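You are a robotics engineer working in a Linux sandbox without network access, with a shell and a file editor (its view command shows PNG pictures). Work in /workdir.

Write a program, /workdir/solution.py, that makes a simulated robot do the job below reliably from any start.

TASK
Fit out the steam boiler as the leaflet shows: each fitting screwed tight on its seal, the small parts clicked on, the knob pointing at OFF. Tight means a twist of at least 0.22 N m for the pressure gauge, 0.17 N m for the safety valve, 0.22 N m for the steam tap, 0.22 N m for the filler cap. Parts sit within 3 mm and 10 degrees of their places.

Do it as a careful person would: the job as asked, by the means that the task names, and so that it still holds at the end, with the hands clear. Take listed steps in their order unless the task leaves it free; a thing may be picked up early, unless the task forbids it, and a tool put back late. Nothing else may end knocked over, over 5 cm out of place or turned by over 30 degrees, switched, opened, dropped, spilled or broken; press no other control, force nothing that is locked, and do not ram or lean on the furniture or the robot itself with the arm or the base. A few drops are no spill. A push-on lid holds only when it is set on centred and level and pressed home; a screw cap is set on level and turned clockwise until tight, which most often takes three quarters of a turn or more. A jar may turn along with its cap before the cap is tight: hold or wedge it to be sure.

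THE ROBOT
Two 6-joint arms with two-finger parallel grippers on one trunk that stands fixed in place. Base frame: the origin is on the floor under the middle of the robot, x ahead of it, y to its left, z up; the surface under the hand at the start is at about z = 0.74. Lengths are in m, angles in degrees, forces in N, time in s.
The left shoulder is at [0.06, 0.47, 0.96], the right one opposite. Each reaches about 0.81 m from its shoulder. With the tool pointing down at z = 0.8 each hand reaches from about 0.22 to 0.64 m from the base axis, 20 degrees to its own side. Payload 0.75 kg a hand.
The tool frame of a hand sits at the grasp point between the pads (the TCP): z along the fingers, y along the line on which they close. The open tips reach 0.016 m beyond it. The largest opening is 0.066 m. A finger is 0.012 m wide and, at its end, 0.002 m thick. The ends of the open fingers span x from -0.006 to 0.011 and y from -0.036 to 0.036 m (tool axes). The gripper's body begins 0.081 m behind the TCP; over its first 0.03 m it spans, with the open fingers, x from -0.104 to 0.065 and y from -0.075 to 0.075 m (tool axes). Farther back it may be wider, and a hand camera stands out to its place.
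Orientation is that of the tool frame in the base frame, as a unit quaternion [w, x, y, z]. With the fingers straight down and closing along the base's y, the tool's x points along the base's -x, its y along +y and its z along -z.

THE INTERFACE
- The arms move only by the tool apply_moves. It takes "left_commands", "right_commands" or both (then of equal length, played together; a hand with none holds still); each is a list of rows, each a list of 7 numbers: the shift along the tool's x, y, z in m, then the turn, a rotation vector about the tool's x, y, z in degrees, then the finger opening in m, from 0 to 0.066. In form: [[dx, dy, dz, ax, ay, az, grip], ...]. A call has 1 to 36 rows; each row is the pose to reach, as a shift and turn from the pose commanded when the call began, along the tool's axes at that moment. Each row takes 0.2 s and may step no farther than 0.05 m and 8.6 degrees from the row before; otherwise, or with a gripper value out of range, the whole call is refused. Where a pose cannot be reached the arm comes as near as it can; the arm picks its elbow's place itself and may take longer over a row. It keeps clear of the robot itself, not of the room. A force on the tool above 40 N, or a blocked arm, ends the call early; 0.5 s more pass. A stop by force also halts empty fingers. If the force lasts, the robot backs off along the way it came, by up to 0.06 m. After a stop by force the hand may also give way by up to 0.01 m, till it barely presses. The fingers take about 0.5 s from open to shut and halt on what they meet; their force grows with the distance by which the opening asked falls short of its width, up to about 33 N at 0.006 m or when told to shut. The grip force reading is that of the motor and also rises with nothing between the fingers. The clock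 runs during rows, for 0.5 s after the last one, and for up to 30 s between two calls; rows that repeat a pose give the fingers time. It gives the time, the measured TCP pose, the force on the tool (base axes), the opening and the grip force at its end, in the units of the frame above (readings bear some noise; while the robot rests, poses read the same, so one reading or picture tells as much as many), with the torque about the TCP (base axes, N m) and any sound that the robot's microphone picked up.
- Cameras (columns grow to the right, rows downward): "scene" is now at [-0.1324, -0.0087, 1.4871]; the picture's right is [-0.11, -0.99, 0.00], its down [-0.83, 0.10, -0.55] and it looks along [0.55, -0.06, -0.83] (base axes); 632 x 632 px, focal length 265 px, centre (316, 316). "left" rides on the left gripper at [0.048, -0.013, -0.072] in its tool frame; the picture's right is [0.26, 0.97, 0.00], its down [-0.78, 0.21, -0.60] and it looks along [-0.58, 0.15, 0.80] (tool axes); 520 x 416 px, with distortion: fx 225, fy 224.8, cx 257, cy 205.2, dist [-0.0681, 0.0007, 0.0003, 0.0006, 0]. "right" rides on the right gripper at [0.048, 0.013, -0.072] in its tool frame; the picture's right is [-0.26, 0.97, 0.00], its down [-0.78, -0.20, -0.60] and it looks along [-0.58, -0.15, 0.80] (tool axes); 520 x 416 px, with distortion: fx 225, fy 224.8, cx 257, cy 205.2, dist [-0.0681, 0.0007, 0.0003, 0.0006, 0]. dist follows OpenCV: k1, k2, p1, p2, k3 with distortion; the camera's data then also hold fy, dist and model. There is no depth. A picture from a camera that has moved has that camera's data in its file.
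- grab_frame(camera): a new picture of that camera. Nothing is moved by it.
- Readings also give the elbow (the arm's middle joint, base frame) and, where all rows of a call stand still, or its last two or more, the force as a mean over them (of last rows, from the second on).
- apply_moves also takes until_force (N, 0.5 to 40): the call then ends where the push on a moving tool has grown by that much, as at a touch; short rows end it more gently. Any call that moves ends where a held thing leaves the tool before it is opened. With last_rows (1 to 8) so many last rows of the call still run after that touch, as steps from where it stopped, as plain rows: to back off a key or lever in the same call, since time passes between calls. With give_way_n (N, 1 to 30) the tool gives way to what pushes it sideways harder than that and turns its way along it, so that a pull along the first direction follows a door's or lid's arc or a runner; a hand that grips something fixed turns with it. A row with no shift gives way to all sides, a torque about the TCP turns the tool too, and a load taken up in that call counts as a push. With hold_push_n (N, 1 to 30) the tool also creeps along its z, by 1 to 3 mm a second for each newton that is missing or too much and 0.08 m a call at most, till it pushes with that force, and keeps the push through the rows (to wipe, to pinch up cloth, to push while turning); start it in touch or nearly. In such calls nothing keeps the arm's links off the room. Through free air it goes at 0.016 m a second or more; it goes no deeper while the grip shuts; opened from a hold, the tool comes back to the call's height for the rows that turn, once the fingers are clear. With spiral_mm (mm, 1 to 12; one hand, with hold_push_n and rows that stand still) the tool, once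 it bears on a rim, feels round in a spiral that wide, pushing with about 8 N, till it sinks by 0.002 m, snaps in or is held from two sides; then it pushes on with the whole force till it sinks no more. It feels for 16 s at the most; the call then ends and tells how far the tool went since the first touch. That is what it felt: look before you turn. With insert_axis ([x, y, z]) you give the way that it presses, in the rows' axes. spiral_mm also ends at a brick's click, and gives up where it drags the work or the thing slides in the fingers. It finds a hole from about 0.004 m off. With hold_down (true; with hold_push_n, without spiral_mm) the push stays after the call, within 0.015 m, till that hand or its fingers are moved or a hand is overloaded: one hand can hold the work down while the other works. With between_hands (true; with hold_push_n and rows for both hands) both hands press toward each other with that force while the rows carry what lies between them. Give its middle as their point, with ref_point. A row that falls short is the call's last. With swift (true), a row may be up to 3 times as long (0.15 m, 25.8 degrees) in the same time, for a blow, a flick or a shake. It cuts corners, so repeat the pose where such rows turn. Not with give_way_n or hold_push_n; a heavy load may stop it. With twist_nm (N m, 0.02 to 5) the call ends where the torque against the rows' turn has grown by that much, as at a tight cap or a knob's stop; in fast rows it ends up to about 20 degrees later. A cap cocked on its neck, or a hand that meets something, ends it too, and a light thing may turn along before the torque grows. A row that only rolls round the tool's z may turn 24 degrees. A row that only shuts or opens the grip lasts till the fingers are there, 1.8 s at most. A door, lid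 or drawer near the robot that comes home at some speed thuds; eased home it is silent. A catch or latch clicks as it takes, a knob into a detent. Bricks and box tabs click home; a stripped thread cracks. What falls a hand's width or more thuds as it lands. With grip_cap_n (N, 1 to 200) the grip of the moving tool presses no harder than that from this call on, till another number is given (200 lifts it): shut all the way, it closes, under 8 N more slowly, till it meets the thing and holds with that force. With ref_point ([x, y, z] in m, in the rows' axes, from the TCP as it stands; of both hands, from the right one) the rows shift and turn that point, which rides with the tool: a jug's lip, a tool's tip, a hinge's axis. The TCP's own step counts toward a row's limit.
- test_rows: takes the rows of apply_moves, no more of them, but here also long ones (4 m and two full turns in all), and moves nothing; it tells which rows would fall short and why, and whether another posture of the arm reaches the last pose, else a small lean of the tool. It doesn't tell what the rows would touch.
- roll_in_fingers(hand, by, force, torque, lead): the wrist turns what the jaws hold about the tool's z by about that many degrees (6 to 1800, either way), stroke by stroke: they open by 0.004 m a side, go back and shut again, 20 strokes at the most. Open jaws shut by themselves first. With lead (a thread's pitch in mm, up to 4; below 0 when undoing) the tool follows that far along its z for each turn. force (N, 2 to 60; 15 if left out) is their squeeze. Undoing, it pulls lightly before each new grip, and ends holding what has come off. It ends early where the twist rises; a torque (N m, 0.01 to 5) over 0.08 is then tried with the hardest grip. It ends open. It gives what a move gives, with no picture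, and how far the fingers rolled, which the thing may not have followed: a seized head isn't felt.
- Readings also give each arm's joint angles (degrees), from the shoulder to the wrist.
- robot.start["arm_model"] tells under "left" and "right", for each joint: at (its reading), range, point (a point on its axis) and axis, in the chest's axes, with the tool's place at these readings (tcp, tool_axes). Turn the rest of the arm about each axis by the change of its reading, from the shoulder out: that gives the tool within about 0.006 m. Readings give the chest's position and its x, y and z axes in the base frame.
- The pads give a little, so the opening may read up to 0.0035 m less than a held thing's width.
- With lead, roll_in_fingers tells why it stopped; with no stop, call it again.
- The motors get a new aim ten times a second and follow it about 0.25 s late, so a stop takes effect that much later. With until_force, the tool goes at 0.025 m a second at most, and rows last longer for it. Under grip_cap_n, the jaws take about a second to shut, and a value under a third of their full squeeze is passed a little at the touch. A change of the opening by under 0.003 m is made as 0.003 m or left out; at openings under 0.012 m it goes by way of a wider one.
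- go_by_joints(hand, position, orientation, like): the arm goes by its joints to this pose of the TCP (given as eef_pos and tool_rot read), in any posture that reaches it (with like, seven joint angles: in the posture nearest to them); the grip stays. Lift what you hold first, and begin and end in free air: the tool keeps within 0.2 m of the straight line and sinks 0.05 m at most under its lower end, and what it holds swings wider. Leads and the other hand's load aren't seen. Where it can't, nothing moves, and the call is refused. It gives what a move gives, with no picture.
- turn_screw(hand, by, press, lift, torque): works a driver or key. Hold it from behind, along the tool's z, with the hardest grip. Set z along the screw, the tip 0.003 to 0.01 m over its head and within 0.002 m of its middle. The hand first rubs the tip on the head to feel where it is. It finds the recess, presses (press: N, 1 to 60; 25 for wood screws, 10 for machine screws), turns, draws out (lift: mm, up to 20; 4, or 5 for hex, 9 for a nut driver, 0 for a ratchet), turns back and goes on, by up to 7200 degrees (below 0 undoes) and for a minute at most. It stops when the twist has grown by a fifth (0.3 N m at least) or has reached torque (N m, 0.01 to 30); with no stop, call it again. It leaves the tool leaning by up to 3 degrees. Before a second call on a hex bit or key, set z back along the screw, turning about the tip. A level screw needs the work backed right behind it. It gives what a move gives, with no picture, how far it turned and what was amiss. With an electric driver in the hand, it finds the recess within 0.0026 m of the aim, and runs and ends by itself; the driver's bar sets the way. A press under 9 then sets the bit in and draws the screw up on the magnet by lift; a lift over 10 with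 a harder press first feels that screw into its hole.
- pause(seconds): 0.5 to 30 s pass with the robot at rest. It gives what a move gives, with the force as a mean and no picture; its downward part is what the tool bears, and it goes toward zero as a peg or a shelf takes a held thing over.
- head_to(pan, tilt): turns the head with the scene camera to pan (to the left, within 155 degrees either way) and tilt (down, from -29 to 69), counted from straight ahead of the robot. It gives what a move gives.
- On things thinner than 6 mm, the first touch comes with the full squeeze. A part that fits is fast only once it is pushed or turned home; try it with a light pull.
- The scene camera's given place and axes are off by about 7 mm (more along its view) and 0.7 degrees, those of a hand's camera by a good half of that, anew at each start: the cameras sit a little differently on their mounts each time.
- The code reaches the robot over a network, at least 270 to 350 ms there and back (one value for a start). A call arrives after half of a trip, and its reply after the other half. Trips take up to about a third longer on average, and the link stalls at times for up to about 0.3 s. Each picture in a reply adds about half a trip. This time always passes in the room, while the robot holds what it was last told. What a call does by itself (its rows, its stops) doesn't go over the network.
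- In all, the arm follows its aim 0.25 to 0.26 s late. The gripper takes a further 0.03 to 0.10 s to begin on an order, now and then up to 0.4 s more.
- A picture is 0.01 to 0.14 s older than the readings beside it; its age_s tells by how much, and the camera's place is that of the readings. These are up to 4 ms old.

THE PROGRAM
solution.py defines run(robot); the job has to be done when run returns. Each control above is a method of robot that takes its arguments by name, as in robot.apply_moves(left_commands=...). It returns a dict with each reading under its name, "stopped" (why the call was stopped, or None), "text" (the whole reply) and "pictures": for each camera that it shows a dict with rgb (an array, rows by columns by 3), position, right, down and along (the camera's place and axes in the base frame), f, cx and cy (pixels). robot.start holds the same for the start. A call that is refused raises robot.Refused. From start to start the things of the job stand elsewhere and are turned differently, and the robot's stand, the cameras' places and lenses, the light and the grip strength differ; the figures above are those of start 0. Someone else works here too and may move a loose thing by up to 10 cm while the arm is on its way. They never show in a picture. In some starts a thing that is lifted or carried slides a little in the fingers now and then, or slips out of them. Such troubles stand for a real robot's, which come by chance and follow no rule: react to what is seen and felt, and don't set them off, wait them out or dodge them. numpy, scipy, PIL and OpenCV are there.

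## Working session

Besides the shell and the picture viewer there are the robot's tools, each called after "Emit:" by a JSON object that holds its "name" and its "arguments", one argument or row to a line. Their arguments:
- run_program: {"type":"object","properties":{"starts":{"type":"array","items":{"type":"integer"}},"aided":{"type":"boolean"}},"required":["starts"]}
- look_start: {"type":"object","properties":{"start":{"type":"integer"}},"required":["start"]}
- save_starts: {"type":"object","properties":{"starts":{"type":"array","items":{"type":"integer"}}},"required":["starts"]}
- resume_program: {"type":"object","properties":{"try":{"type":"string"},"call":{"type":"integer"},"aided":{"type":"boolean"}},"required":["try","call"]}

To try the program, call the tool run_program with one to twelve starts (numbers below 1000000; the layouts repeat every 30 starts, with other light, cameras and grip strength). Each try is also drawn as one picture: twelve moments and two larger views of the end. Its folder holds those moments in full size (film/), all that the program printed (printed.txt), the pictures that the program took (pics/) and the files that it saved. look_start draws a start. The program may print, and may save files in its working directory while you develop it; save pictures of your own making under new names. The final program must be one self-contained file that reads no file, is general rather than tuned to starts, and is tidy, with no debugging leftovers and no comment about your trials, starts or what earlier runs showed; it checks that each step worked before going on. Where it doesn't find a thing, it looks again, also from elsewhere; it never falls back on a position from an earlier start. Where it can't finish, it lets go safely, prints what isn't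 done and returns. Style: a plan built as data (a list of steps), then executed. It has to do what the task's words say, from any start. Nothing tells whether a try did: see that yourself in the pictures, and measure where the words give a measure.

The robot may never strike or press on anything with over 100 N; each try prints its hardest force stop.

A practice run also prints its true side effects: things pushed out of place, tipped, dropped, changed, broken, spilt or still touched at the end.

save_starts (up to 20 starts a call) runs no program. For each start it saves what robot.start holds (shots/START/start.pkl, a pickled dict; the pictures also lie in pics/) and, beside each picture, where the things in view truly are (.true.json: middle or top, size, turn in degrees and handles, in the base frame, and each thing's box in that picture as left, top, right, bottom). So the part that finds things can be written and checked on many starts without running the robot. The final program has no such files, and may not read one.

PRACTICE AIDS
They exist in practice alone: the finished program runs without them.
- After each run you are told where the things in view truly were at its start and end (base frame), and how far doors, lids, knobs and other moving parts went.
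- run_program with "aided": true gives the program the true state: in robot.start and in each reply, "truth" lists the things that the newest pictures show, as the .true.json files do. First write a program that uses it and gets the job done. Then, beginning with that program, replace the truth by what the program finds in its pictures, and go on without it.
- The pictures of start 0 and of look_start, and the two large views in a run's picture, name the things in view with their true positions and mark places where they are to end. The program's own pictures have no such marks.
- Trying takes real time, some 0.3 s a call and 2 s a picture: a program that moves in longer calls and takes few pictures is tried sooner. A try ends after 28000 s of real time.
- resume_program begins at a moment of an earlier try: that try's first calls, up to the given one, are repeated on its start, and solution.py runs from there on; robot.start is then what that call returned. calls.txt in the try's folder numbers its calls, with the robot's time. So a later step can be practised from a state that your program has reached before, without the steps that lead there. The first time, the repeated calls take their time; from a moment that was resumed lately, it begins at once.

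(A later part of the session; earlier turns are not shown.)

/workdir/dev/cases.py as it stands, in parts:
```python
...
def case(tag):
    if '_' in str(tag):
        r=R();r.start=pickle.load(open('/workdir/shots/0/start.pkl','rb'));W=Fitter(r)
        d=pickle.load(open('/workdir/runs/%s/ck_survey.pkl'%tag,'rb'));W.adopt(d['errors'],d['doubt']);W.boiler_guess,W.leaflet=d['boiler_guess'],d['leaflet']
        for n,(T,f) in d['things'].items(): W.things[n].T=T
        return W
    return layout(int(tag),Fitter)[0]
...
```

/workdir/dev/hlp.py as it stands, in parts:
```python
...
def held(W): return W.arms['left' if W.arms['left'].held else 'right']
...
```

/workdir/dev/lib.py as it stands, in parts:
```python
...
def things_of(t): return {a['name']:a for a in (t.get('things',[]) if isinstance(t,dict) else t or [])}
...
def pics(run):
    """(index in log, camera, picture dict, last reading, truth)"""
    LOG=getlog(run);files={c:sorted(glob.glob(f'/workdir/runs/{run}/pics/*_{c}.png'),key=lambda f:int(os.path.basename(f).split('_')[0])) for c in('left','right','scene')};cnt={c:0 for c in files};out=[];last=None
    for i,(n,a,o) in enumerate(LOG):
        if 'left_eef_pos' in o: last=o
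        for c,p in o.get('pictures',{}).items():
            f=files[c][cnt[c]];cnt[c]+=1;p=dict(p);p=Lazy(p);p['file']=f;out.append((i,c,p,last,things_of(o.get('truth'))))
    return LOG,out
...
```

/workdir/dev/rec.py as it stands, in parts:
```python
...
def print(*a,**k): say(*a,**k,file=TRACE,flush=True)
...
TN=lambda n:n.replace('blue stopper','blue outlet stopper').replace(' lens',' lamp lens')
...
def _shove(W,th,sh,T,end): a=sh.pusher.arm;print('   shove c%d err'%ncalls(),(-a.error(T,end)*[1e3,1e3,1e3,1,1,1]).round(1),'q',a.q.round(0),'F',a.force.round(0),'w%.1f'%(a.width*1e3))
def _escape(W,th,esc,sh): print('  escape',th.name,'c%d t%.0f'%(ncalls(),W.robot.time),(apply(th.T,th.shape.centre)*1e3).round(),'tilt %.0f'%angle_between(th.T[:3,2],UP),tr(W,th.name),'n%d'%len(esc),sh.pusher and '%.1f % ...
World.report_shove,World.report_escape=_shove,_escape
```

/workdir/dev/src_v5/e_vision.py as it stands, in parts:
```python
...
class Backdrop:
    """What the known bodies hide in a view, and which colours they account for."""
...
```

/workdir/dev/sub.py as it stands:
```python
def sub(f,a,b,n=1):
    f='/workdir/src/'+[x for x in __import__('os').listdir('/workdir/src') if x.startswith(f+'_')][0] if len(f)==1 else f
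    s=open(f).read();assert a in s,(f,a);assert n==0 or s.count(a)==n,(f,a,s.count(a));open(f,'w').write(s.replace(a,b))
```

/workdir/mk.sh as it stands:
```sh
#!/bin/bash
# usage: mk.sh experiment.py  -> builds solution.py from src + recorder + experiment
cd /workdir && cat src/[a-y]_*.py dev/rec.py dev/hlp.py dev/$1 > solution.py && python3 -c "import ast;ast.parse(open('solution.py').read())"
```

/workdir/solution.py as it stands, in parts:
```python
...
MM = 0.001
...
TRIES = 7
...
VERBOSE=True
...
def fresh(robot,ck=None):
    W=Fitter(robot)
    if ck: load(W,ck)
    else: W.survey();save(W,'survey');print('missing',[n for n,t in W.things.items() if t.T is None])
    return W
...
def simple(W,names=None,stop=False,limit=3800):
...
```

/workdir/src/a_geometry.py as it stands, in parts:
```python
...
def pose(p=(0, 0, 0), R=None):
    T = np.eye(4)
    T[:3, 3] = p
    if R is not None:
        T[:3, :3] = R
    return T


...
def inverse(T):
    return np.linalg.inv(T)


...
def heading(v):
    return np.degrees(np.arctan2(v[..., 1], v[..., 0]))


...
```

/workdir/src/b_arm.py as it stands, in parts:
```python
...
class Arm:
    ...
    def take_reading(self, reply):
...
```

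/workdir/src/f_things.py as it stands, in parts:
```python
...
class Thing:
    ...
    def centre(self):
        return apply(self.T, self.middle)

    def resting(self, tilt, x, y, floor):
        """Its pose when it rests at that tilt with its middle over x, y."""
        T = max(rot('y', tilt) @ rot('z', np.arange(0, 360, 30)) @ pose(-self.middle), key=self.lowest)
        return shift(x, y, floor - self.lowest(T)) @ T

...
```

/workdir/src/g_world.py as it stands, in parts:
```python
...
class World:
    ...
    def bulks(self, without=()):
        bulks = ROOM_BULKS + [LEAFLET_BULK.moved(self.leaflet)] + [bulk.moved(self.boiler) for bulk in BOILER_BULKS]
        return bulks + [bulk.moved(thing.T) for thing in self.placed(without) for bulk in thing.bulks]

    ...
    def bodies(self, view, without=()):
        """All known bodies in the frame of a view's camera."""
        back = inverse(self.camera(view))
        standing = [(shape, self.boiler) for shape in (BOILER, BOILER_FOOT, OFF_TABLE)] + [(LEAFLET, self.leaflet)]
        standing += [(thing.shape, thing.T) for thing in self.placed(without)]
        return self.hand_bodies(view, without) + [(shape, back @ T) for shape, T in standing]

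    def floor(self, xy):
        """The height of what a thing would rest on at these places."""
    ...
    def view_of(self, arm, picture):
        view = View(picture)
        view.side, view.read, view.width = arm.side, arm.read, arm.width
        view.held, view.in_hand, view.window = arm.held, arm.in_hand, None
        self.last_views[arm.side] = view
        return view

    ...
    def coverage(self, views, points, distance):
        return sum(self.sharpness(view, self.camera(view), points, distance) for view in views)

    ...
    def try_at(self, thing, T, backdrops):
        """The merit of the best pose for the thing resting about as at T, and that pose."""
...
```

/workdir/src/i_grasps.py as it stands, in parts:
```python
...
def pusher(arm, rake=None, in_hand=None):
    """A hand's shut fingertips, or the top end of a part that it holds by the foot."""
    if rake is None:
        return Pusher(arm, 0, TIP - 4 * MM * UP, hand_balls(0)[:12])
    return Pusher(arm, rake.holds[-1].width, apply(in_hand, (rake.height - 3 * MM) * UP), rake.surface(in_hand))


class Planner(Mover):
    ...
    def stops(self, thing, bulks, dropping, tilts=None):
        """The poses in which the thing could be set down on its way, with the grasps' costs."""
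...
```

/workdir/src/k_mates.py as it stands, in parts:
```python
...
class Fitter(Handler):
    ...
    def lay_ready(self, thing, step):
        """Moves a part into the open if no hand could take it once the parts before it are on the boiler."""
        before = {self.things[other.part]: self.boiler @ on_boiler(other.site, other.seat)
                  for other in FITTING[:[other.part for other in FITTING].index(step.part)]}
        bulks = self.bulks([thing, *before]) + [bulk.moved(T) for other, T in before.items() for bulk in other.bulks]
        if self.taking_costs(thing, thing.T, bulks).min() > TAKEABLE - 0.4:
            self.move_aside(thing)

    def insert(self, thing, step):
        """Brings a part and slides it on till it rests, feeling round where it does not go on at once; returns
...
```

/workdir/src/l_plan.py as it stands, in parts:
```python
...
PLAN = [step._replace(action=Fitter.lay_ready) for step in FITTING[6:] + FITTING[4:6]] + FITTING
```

```bash
cd /workdir; cat dev/cases.py dev/lib.py dev/e27.py dev/e28.py dev/tr.py dev/sub.py; cat dev/t74.py; ls runs | tail -30
```

```text
from lay import *
def case(tag):
    if '_' in str(tag):
        r=R();r.start=pickle.load(open('/workdir/shots/0/start.pkl','rb'));W=Fitter(r)
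        d=pickle.load(open('/workdir/runs/%s/ck_survey.pkl'%tag,'rb'));W.adopt(d['errors'],d['doubt']);W.boiler_guess,W.leaflet=d['boiler_guess'],d['leaflet']
        for n,(T,f) in d['things'].items(): W.things[n].T=T
        return W
    return layout(int(tag),Fitter)[0]
COL={RED:(0,0,255),GREEN:(0,160,0),BLUE:(255,0,0),BRASS:(0,170,220),STEEL:(150,150,150),BLACK:(0,0,0),PALE:(200,120,200),WOOD:(150,200,230)}
def draw(W,title='',mark=(),size=(500,260),k=380):
    im=np.full((size[1],size[0],3),255,np.uint8)
    f=lambda p:np.c_[size[0]/2-p[:,1]*k,size[1]-(p[:,0]-.2)*k].round().astype(np.int32)
    for b in [LEAFLET_BULK.moved(W.leaflet)]+[x.moved(W.boiler) for x in BOILER_BULKS]: cv2.polylines(im,[cv2.convexHull(f(b.surface()))],True,(90,90,90))
    for th in W.placed():
        for b in th.bulks: cv2.fillPoly(im,[cv2.convexHull(f(b.moved(th.T).surface()))],COL[th.colour])
    for n in mark: cv2.circle(im,tuple(f(W.things[n].centre[None])[0].tolist()),17,(255,0,255),1)
    for s in SIDES:
        for r in(.6,.7): cv2.circle(im,tuple(f(SHOULDER[s][None])[0].tolist()),int(r*k),(210,210,210))
    cv2.putText(im,title,(3,14),0,.42,(0,0,0),1);cv2.rectangle(im,(0,0),(size[0]-1,size[1]-1),0);return im
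import os;os.environ['OMP_NUM_THREADS']=os.environ['OPENBLAS_NUM_THREADS']='1'
import sys,glob,pickle,json,time
exec(''.join(open(f).read() for f in sorted(glob.glob('/workdir/src/[a-y]_*.py'))))
np.set_printoptions(precision=2,suppress=True,linewidth=200)
def getlog(run): return pickle.load(open(f'/workdir/runs/{run}/log.pkl','rb'))
def things_of(t): return {a['name']:a for a in (t.get('things',[]) if isinstance(t,dict) else t or [])}
class Lazy(dict):
    def __missing__(s,k):
        if k=='rgb': return cv2.imread(s['file'])[:,:,::-1].copy()
        raise KeyError(k)
def pics(run):
    """(index in log, camera, picture dict, last reading, truth)"""
    LOG=getlog(run);files={c:sorted(glob.glob(f'/workdir/runs/{run}/pics/*_{c}.png'),key=lambda f:int(os.path.basename(f).split('_')[0])) for c in('left','right','scene')};cnt={c:0 for c in files};out=[];last=None
    for i,(n,a,o) in enumerate(LOG):
        if 'left_eef_pos' in o: last=o
        for c,p in o.get('pictures',{}).items():
            f=files[c][cnt[c]];cnt[c]+=1;p=dict(p);p=Lazy(p);p['file']=f;out.append((i,c,p,last,things_of(o.get('truth'))))
    return LOG,out
def overlay(v,outs,scale=3,crop=True,size=256,flip=True):
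    im=cv2.resize(v.rgb[:,:,::-1].copy(),None,fx=scale,fy=scale,interpolation=cv2.INTER_CUBIC);U=[]
    for o in outs:
        if not o.count: continue
        uv=v.project(o.points);U.append(uv)
        for p,g in zip(uv,o.weight*(np.abs(o.offset)<0.8)): cv2.circle(im,tuple(np.round(((p+0.5)*scale-0.5)*8).astype(int)),7,(255,255,0) if g>0.25 else (255,0,255),-1,cv2.LINE_AA,3)
    if crop and U:
        U=np.vstack(U);a,b=U.min(0),U.max(0);m=((a+b)/2*scale).astype(int)+900;r=min(int(max((b-a).max(),20)*scale*.62),890);im=cv2.copyMakeBorder(im,900,900,900,900,0)[m[1]-r:m[1]+r,m[0]-r:m[0]+r]
    if crop: im=cv2.resize(im,(size,size),interpolation=cv2.INTER_AREA)
    return np.ascontiguousarray(im[::-1,::-1] if flip else im)
def sheet(ims,cols,out='/workdir/dev/m.png'):
    ims=list(ims)
    while len(ims)%cols: ims.append(ims[0]*0)
    cv2.imwrite(out,np.vstack([np.hstack(ims[i:i+cols]) for i in range(0,len(ims),cols)]))
def scatter(panels,cols=3,size=(380,260),out='/tmp/m.png'):
    ims=[]
    for title,x,y in panels:
        im=np.full((size[1],size[0],3),255,np.uint8);x,y=np.asarray(x,float),np.asarray(y,float);lo=np.array([x.min(),y.min()]);hi=np.array([x.max(),y.max()])+1e-9
        f=lambda a,b:(int(10+(a-lo[0])/(hi[0]-lo[0])*(size[0]-20)),int(size[1]-10-(b-lo[1])/(hi[1]-lo[1])*(size[1]-35)))
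        cv2.line(im,f(lo[0],0),f(hi[0],0),(200,200,200));cv2.line(im,f(0,lo[1]),f(0,hi[1]),(200,200,200))
        for a,b in zip(x,y): cv2.circle(im,f(a,b),2,(160,0,0),-1)
        cv2.putText(im,'%s x[%.2f %.2f] y[%.2f %.2f]'%(title,lo[0],hi[0],lo[1],hi[1]),(3,14),0,.42,(0,0,0),1);cv2.rectangle(im,(0,0),(size[0]-1,size[1]-1),(0,0,0));ims.append(im)
    sheet(ims,cols,out)
def main(robot):
    global VERBOSE,TRIES;VERBOSE=False;TRIES=4
    simple(fresh(robot))
def main(robot):
    global VERBOSE;VERBOSE=False
    W=Fitter(robot);W.survey();save(W,'survey');o=[]
    for n,t in W.things.items():
        a=robot.truth.get(TN(n))
        if t.T is None or a is None: o.append('%s %s/%s'%(n,'MISSING' if t.T is None else 'ok',a and a['centre']));continue
        e=norm(apply(t.T,t.shape.centre)[:2]-a['centre'][:2])*1e3;dt=abs(angle_between(t.T[:3,2],UP)-a['tilt'])
        if e>14 or dt>20: o.append('%s e%.0f dt%.0f'%(n,e,dt))
    say('t%.0f cpu%.0f'%(robot.time,time.process_time()),o)
import sys,re
for run in sys.argv[1:]:
    t=open('/workdir/runs/%s/trace.txt'%run).read()
    t=re.sub(r'(?s)Traceback.*?\n(\S[^\n]*)\n\n',lambda m:'EXC '+m[1][:100]+'\n',t)
    t=re.sub(r'stopped in row \d+ \(\w+ hand\): the force on the tool passed its limit at (\d+) N.*',r'F\1',t).replace('np.int64','')
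    print('#####',run)
    for b in t.split('== '):
        if ', try ' in b or 'EXC' in b or 'MISS' in b or '!!' in b:
            print('== '+'\n'.join(l[:135] for l in b.split('\n') if l and not l.startswith(('  turn','ck '))))
def sub(f,a,b,n=1):
    f='/workdir/src/'+[x for x in __import__('os').listdir('/workdir/src') if x.startswith(f+'_')][0] if len(f)==1 else f
    s=open(f).read();assert a in s,(f,a);assert n==0 or s.count(a)==n,(f,a,s.count(a));open(f,'w').write(s.replace(a,b))
from cases import *
exec(open('shove0.py').read())
CASES=[('070_start60','red lens'),('070_start61','steam tap'),('070_start62','steam tap'),('070_start64','pressure gauge'),('070_start64','red lens'),('070_start70','pressure gauge'),('070_start71','steam tap'),('070_start74','filler cap'),('070_start76','steam tap'),('070_start78','pressure gauge'),('24','steam tap'),('28','pressure gauge'),('069_start42','strainer'),('069_start37','red lens')]
def rake(angle,low=9): # in_hand
    T=shift(z=(low-5.5*np.cos(np.radians(angle))-4.9*abs(np.sin(np.radians(angle))))*MM)@rot('y',-angle)@pose(-(TIP-[0,0,.0055]));return inverse(T)
if __name__=='__main__':
  for s,n in CASES[int(sys.argv[1])::2]:
    W=case(s);th=W.things[n];o=[];t=time.process_time()
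    bulks=W.bulks([x for x in W.things.values() if x.colour!=WOOD]);c=W.taking_costs(th,th.T,bulks).min()
    esc=escapes(W,th,bulks);V=W.things['safety valve'];o.append('take %.1f esc %d t%.0f'%(c,len(esc),time.process_time()-t))
    def f(ps):
        r=[(plan_shove(W,th,p,esc,bulks),p) for p in ps];b,p=min(r,key=lambda x:x[0][0]);return '-' if np.isinf(b[0]) else '%.1f%s%.0fx%.0f h%.0f'%(b[0],p.arm.side[0],heading(b[2]),b[3]*1e3,(apply(b[1],p.end)[2]-TABLE)*1e3)
    o.append('tips '+f([pusher(a) for a in W.arms.values()]))
    for lean in (-30,-37.5,-45,45): o.append('%d '%lean+f([pusher(a,V,rake(lean,11),.025) for a in W.arms.values()]))
    print(s,n,'|',' | '.join(o),'t%.0f'%(time.process_time()-t),flush=True)
  print(apply(rake(-30,11),np.array([0,0,.066]))*1e3)
066_start0
067_start0
067_start3
067_start5
067_start6
067_start8
068_start30
068_start33
068_start34
068_start36
068_start37
068_start38
069_start33
069_start36
069_start37
069_start38
069_start42
069_start43
070_start60
070_start61
070_start62
070_start64
070_start65
070_start69
070_start70
070_start71
070_start74
070_start76
070_start78
070_start79
```

```bash
cd /workdir/dev; cat lay.py | head -60; cat > t76.py <<'E'
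from cases import *
CASES=['070_start60','070_start61','070_start62','070_start64','070_start65','070_start69','070_start70','070_start71','070_start74','070_start76','070_start78','070_start79','069_start42','069_start37']
class Done(Exception): pass
for s in CASES[int(sys.argv[1])::2]:
    W=case(s);t=time.process_time();o=[]
    W.report_escape=lambda th,esc,sh:o.append('\n    esc %s n%d %s'%(th.name,len(esc),sh.pusher and '%.1f %s %s way %.0f'%(sh.cost,sh.pusher.arm.side,'rake' if sh.pusher.width else 'tips',heading(sh.way))))
    W.report_plan=lambda th,cost,g,place,final:o.append('\n    plan %s %.1f %s hold %d final %s'%(th.name,cost,g.arm.side,th.holds.index(g.hold),final))
    def take(th,g): g.arm.held,g.arm.grasp,g.arm.in_hand=th,g,inverse(g.tool)
    def set_down(arm,place,looking=True): arm.held.T=place;arm.held=None
    def shove(th,sh): th.T=pose(sh.way*.022)@th.T
    def clear():
        for a in W.arms.values():
            if a.held:
                cost, place = min(((costs[a.grasp.index], T) for T, costs in W.stops(a.held, W.bulks(), True)),key=lambda stop: stop[0]);o.append('\n    clear %.1f'%cost);set_down(a,place)
        return []
    W.take,W.set_down,W.shove,W.clear_hands=take,set_down,shove,clear
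    for step in PLAN[:10]:
        n=len(o)
        try: W.lay_ready(W.things[step.part],step)
        except Trouble as e: o.append('\n    TROUBLE %s'%e);clear()
        if len(o)>n: o.insert(n,'\n  '+step.part)
    print(s,'t%.0f'%(time.process_time()-t),''.join(o),flush=True)
E
(timeout 560 python3 t76.py 0 > a.txt 2>&1 &  timeout 560 python3 t76.py 1 > b.txt 2>&1; wait); cat a.txt b.txt
```

```text
from lib import *
import os
TN=lambda n:n.replace('blue stopper','blue outlet stopper').replace(' lens',' lamp lens')
class R: pass
def truth_of(s):
    d={}
    for f in glob.glob(f'/workdir/shots/{s}/pics/*.true.json'):
        for a in json.load(open(f))['things']: d[a['name']]=a
    for run in glob.glob(f'/workdir/runs/012_start{s}/log.pkl'):
        for n,k,o in getlog(run.split('/')[-2]): d={**things_of(o.get('truth')),**d}
    return d
def layout(s,cls=None):
    r=R();r.start=pickle.load(open(f'/workdir/shots/{s}/start.pkl','rb'));W=(cls or Handler)(r);f=f'/workdir/dev/cache_fix{s}.pkl'
    if not os.path.exists(f):
        W.find_fixtures(r.start['pictures']['scene']);pickle.dump((W.boiler_guess,W.leaflet),open(f,'wb'))
    W.boiler_guess,W.leaflet=pickle.load(open(f,'rb'));d=truth_of(s)
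    for n,th in W.things.items():
        a=d.get(TN(n))
        if a is None: continue
        tilt=a['tilt'] if a['tilt']>20 else 0
        yaw=a['yaw']+{'seal board':180,'steam tap':-90,'safety valve':180,'blue stopper':90}.get(n,0)
        floor=0.762 if n in PEG_SEATS else 0.75 if a['centre'][2]-min(a['size'])/2>.7455 and tilt or not tilt and a['foot_top_z'][0]>.747 else .74
        T=rot('z',yaw)@th.resting(tilt,0,0,floor)
        if n=='steam tap': T=T@rot('z',114)
        c=(th.shape.corners.min(0)+th.shape.corners.max(0))/2
        th.T=shift(*(np.array(a['centre'][:2])-apply(T,c)[:2]))@T
    return W,d
if __name__=='__main__':
    for s in range(30):
        W,d=layout(s);b=W.boiler[:2,3]
        beh=[(n,(np.array(a['centre'][:2])-b).round(3).tolist(),a['centre'][:2]) for n,a in d.items() if n!='leaflet' and a['centre'][0]-b[0]>.09 and abs(a['centre'][1]-b[1])<.2]
        print(s,b.round(3),'leaf',W.leaflet[:2,3].round(2),len(d),beh)
070_start60 t19 
  red lens
    esc red lens n9 None
    plan safety valve 9.7 right hold 0 final False
    plan safety valve 4.1 left hold 0 final False
    plan safety valve 1.9 left hold 2 final True
    esc red lens n9 4.3 left rake way 90
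    esc red lens n9 3.6 left rake way 90
    esc red lens n9 2.4 left rake way 90
    clear 1.4
    plan red lens 5.2 left hold 0 final True
070_start62 t5 
  steam tap
    esc steam tap n3 None
    TROUBLE no hand can get at the steam tap
070_start65 t16 
  green lens
    esc green lens n9 None
    plan safety valve 7.5 right hold 0 final False
    plan safety valve 3.7 left hold 0 final False
    plan safety valve 1.8 left hold 2 final True
    esc green lens n9 2.0 left rake way 90
    esc green lens n11 1.3 left rake way 105
    clear 1.5
    plan green lens 2.8 left hold 0 final True
070_start70 t50 
  steam tap
    esc steam tap n11 1.1 right tips way -150
    plan steam tap 0.5 right hold 0 final True
  pressure gauge
    esc pressure gauge n8 None
    plan safety valve 5.5 right hold 2 final True
    esc pressure gauge n8 5.6 right rake way -60
    esc pressure gauge n8 4.6 right rake way -60
    esc pressure gauge n9 3.7 right rake way -60
    esc pressure gauge n11 2.9 right rake way -60
    clear 1.3
    plan pressure gauge 3.0 right hold 0 final True
070_start74 t54 
  green lens
    esc green lens n15 3.0 left tips way 120
    plan green lens 2.5 left hold 0 final True
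  blue stopper
    esc blue stopper n5 None
    plan safety valve 1.5 right hold 1 final True
    esc blue stopper n12 None
    plan heat knob 0.0 right hold 0 final True
    esc blue stopper n12 None
    plan red handwheel 0.5 right hold 0 final True
    esc blue stopper n12 None
    TROUBLE no hand can get at the blue stopper
  filler cap
    esc filler cap n8 None
    plan safety valve 3.7 right hold 2 final True
    esc filler cap n8 4.4 right rake way -75
    esc filler cap n10 3.4 right rake way -60
    clear 1.3
    plan filler cap 3.4 right hold 0 final True
070_start78 t25 
  pressure gauge
    esc pressure gauge n6 None
    plan safety valve 2.6 right hold 2 final True
    esc pressure gauge n6 4.3 right rake way -45
    esc pressure gauge n7 3.6 right rake way -45
    esc pressure gauge n8 2.9 right rake way -60
    clear 1.3
    plan pressure gauge 3.1 right hold 0 final True
069_start42 t25 
  strainer
    esc strainer n6 None
    plan safety valve 6.1 right hold 0 final False
    plan safety valve 3.6 left hold 0 final False
    plan safety valve 1.5 left hold 2 final True
    esc strainer n6 4.4 left rake way 75
    esc strainer n7 3.0 left rake way 75
    esc strainer n9 1.7 left rake way 60
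    clear 1.5
    plan strainer 1.5 left hold 0 final True
070_start61 t12 
  steam tap
    esc steam tap n5 None
    plan safety valve 2.0 right hold 2 final True
    esc steam tap n5 4.2 right rake way -60
    esc steam tap n7 2.8 right rake way -30
    clear 1.4
    plan steam tap 6.9 right hold 1 final False
    plan steam tap 0.0 right hold 0 final True
070_start64 t37 
  pressure gauge
    esc pressure gauge n2 None
    plan safety valve 5.3 right hold 0 final False
    plan safety valve 2.9 left hold 2 final True
    esc pressure gauge n2 7.6 left rake way 90
    esc pressure gauge n2 7.3 left rake way 90
    esc pressure gauge n2 5.6 left rake way 90
    esc pressure gauge n1 4.8 left rake way 90
    esc pressure gauge n1 4.0 left rake way 90
    esc pressure gauge n6 3.2 left rake way 90
    esc pressure gauge n7 2.4 left rake way 75
    clear 1.5
    plan pressure gauge 1.6 left hold 0 final True
  red lens
    esc red lens n6 None
    plan safety valve 1.5 left hold 2 final True
    esc red lens n6 3.6 left rake way 75
    esc red lens n7 2.4 left rake way 90
    esc red lens n10 1.6 left rake way 90
    clear 1.5
    plan red lens 2.6 left hold 0 final True
070_start69 t0 
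070_start71 t15 
  steam tap
    esc steam tap n11 None
    plan safety valve 2.1 right hold 2 final True
    esc steam tap n11 2.8 right rake way -15
    esc steam tap n12 2.3 right rake way -30
    clear 1.3
    plan steam tap 4.9 right hold 1 final True
070_start76 t20 
  steam tap
    esc steam tap n0 None
    plan filler cap 1.0 right hold 0 final True
    esc steam tap n5 None
    plan safety valve 3.6 right hold 0 final False
    plan safety valve 1.6 right hold 2 final True
    esc steam tap n5 4.4 right rake way -90
    esc steam tap n9 3.3 right rake way -90
    clear 1.6
    plan steam tap 3.9 right hold 1 final True
070_start79 t0 
069_start37 t31 
  safety valve
    esc safety valve n12 2.6 left tips way -105
    esc safety valve n12 2.0 right tips way 105
    plan safety valve 1.5 left hold 0 final True
  red lens
    esc red lens n9 None
    plan safety valve 4.2 left hold 0 final False
    plan safety valve 1.7 left hold 2 final True
    esc red lens n9 3.8 left rake way 15
    esc red lens n10 3.1 left rake way 15
    esc red lens n11 2.4 left rake way 45
    clear 1.4
    plan red lens 2.9 left hold 0 final True
```

```bash
cd /workdir/dev; cat > t77.py <<'E'
from cases import *
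def views_of(run,W):
    LOG,P=pics(run);out=[]
    for i,c,p,last,tr in P:
        if c=='scene' : continue
        a=W.arms[c];a.take_reading(last);v=W.view_of(a,p);out.append(v)
        W.first_views.setdefault(c,v)
    return out,LOG
if __name__=='__main__':
  for run in sorted(os.path.basename(x) for x in glob.glob('/workdir/runs/070_*'))[int(sys.argv[1])::2]:
    W=case(run);views,LOG=views_of(run,W);tru={}
    for n,k,o in LOG: tru.update(things_of(o.get('truth')))
    o=[]
    for n,th in W.things.items():
        if len(th.tilts)<2: continue
        b=[Backdrop(v,W.bodies(v,[th])) for v in views if W.coverage([v],th.centre[None],.2)[0]>.05];xy=th.centre[:2]
        m=[W.try_at(th,th.resting(t,*xy,W.floor(xy)),b)[0] for t in th.tilts]
        k=np.argmin(np.abs(np.array(th.tilts)-tru[TN(n)]['tilt']))
        d=m[k]-max(m[:k]+m[k+1:])
        if d<.12 or k: o.append('%s(%d) %s'%(n,k,np.round(m,2)))
    print(run,'; '.join(o),flush=True)
E
(timeout 560 python3 t77.py 0 > a.txt 2>&1 &  timeout 560 python3 t77.py 1 > b.txt 2>&1; wait); cat a.txt b.txt
```

```text
070_start60 filler cap(0) [0.48 0.3  0.42]; red handwheel(0) [0.93 0.61 0.9 ]; heat knob(0) [0.73 0.6  0.66]; green lens(0) [0.63 0.5  0.56]; red lens(0) [0.75 0.5  0.68]
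070_start62 filler cap(0) [0.57 0.35 0.51]; red handwheel(0) [0.79 0.58 0.76]; green lens(0) [0.62 0.5  0.57]; red lens(0) [0.89 0.59 0.84]
070_start65 filler cap(0) [0.64 0.46 0.61]; red handwheel(0) [0.84 0.63 0.78]; heat knob(0) [0.63 0.43 0.62]; green lens(0) [0.65 0.5  0.61]; red lens(0) [0.68 0.41 0.63]
070_start70 filler cap(0) [0.52 0.35 0.48]; red handwheel(0) [0.92 0.6  0.89]; heat knob(0) [0.75 0.44 0.65]; green lens(0) [0.81 0.64 0.74]; red lens(0) [0.81 0.63 0.76]
070_start74 filler cap(0) [0.73 0.47 0.69]; red handwheel(0) [0.92 0.55 0.87]; heat knob(0) [0.77 0.49 0.68]; green lens(0) [0.87 0.76 0.8 ]; red lens(0) [0.75 0.46 0.7 ]
070_start78 filler cap(0) [0.54 0.33 0.49]; red handwheel(0) [0.98 0.67 0.92]; heat knob(0) [0.74 0.44 0.65]; green lens(0) [0.73 0.61 0.72]; red lens(0) [0.93 0.65 0.9 ]
070_start61 filler cap(0) [0.6  0.41 0.56]; red handwheel(0) [0.93 0.43 0.87]; green lens(0) [0.88 0.69 0.82]; red lens(0) [0.89 0.69 0.82]
070_start64 filler cap(0) [0.7  0.52 0.64]; pressure gauge(0) [0.57 0.49 0.33 0.  ]; red handwheel(0) [0.78 0.57 0.78]; heat knob(0) [0.83 0.44 0.72]; green lens(0) [0.61 0.47 0.56]; red lens(0) [0.68 0.62 0.63]
070_start69 filler cap(0) [0.81 0.42 0.76]; red handwheel(0) [1.01 0.66 0.98]; heat knob(0) [0.75 0.47 0.7 ]; green lens(0) [0.8  0.68 0.74]; red lens(0) [0.54 0.39 0.49]
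070_start71 filler cap(0) [0.68 0.41 0.62]; red handwheel(0) [0.94 0.51 0.88]; heat knob(0) [0.86 0.54 0.75]; green lens(0) [0.82 0.62 0.76]; red lens(0) [0.84 0.6  0.79]
070_start76 filler cap(0) [0.51 0.3  0.43]; red handwheel(0) [0.93 0.53 0.87]; green lens(0) [0.59 0.57 0.54]; red lens(0) [0.8  0.53 0.73]
070_start79 filler cap(0) [0.63 0.32 0.56]; red handwheel(0) [0.93 0.68 0.9 ]; heat knob(0) [0.67 0.41 0.57]; green lens(0) [0.91 0.6  0.87]; red lens(0) [0.62 0.46 0.56]
```

```bash
cd /workdir/dev; python3 - <<'E'
from sub import sub
sub('g','- 0.05 * (abs(tilt - thing.tilts[0]) > 20)','- 0.1 * (abs(tilt - thing.tilts[0]) > 20)')
sub('i','room[0] > -3 * MM','room[0] > -MM')
E
cat > e29.py <<'E'
def main(robot):
    global VERBOSE,TRIES;VERBOSE=False;TRIES=3
    simple(fresh(robot),limit=850)
E
sed -i 's/^for s in CASES.*/for s in sys.argv[1:]:/' t76.py; python3 t76.py 070_start74 | head -20; cd ..; ./mk.sh e29.py; python3 -m pyflakes solution.py 2>&1 | head
```

```text
070_start74 t49 
  green lens
    esc green lens n15 3.0 left tips way 120
    plan green lens 2.5 left hold 0 final True
  blue stopper
    esc blue stopper n5 None
    plan safety valve 1.4 right hold 2 final True
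    esc blue stopper n12 1.1 right rake way 180
    clear 1.3
    plan blue stopper 1.8 right hold 0 final True
  filler cap
    esc filler cap n8 None
    plan safety valve 3.5 right hold 2 final True
    esc filler cap n8 4.4 right rake way -75
    esc filler cap n10 3.4 right rake way -60
    clear 1.3
    plan filler cap 3.4 right hold 0 final True
python3.13: No module named pyflakes
```

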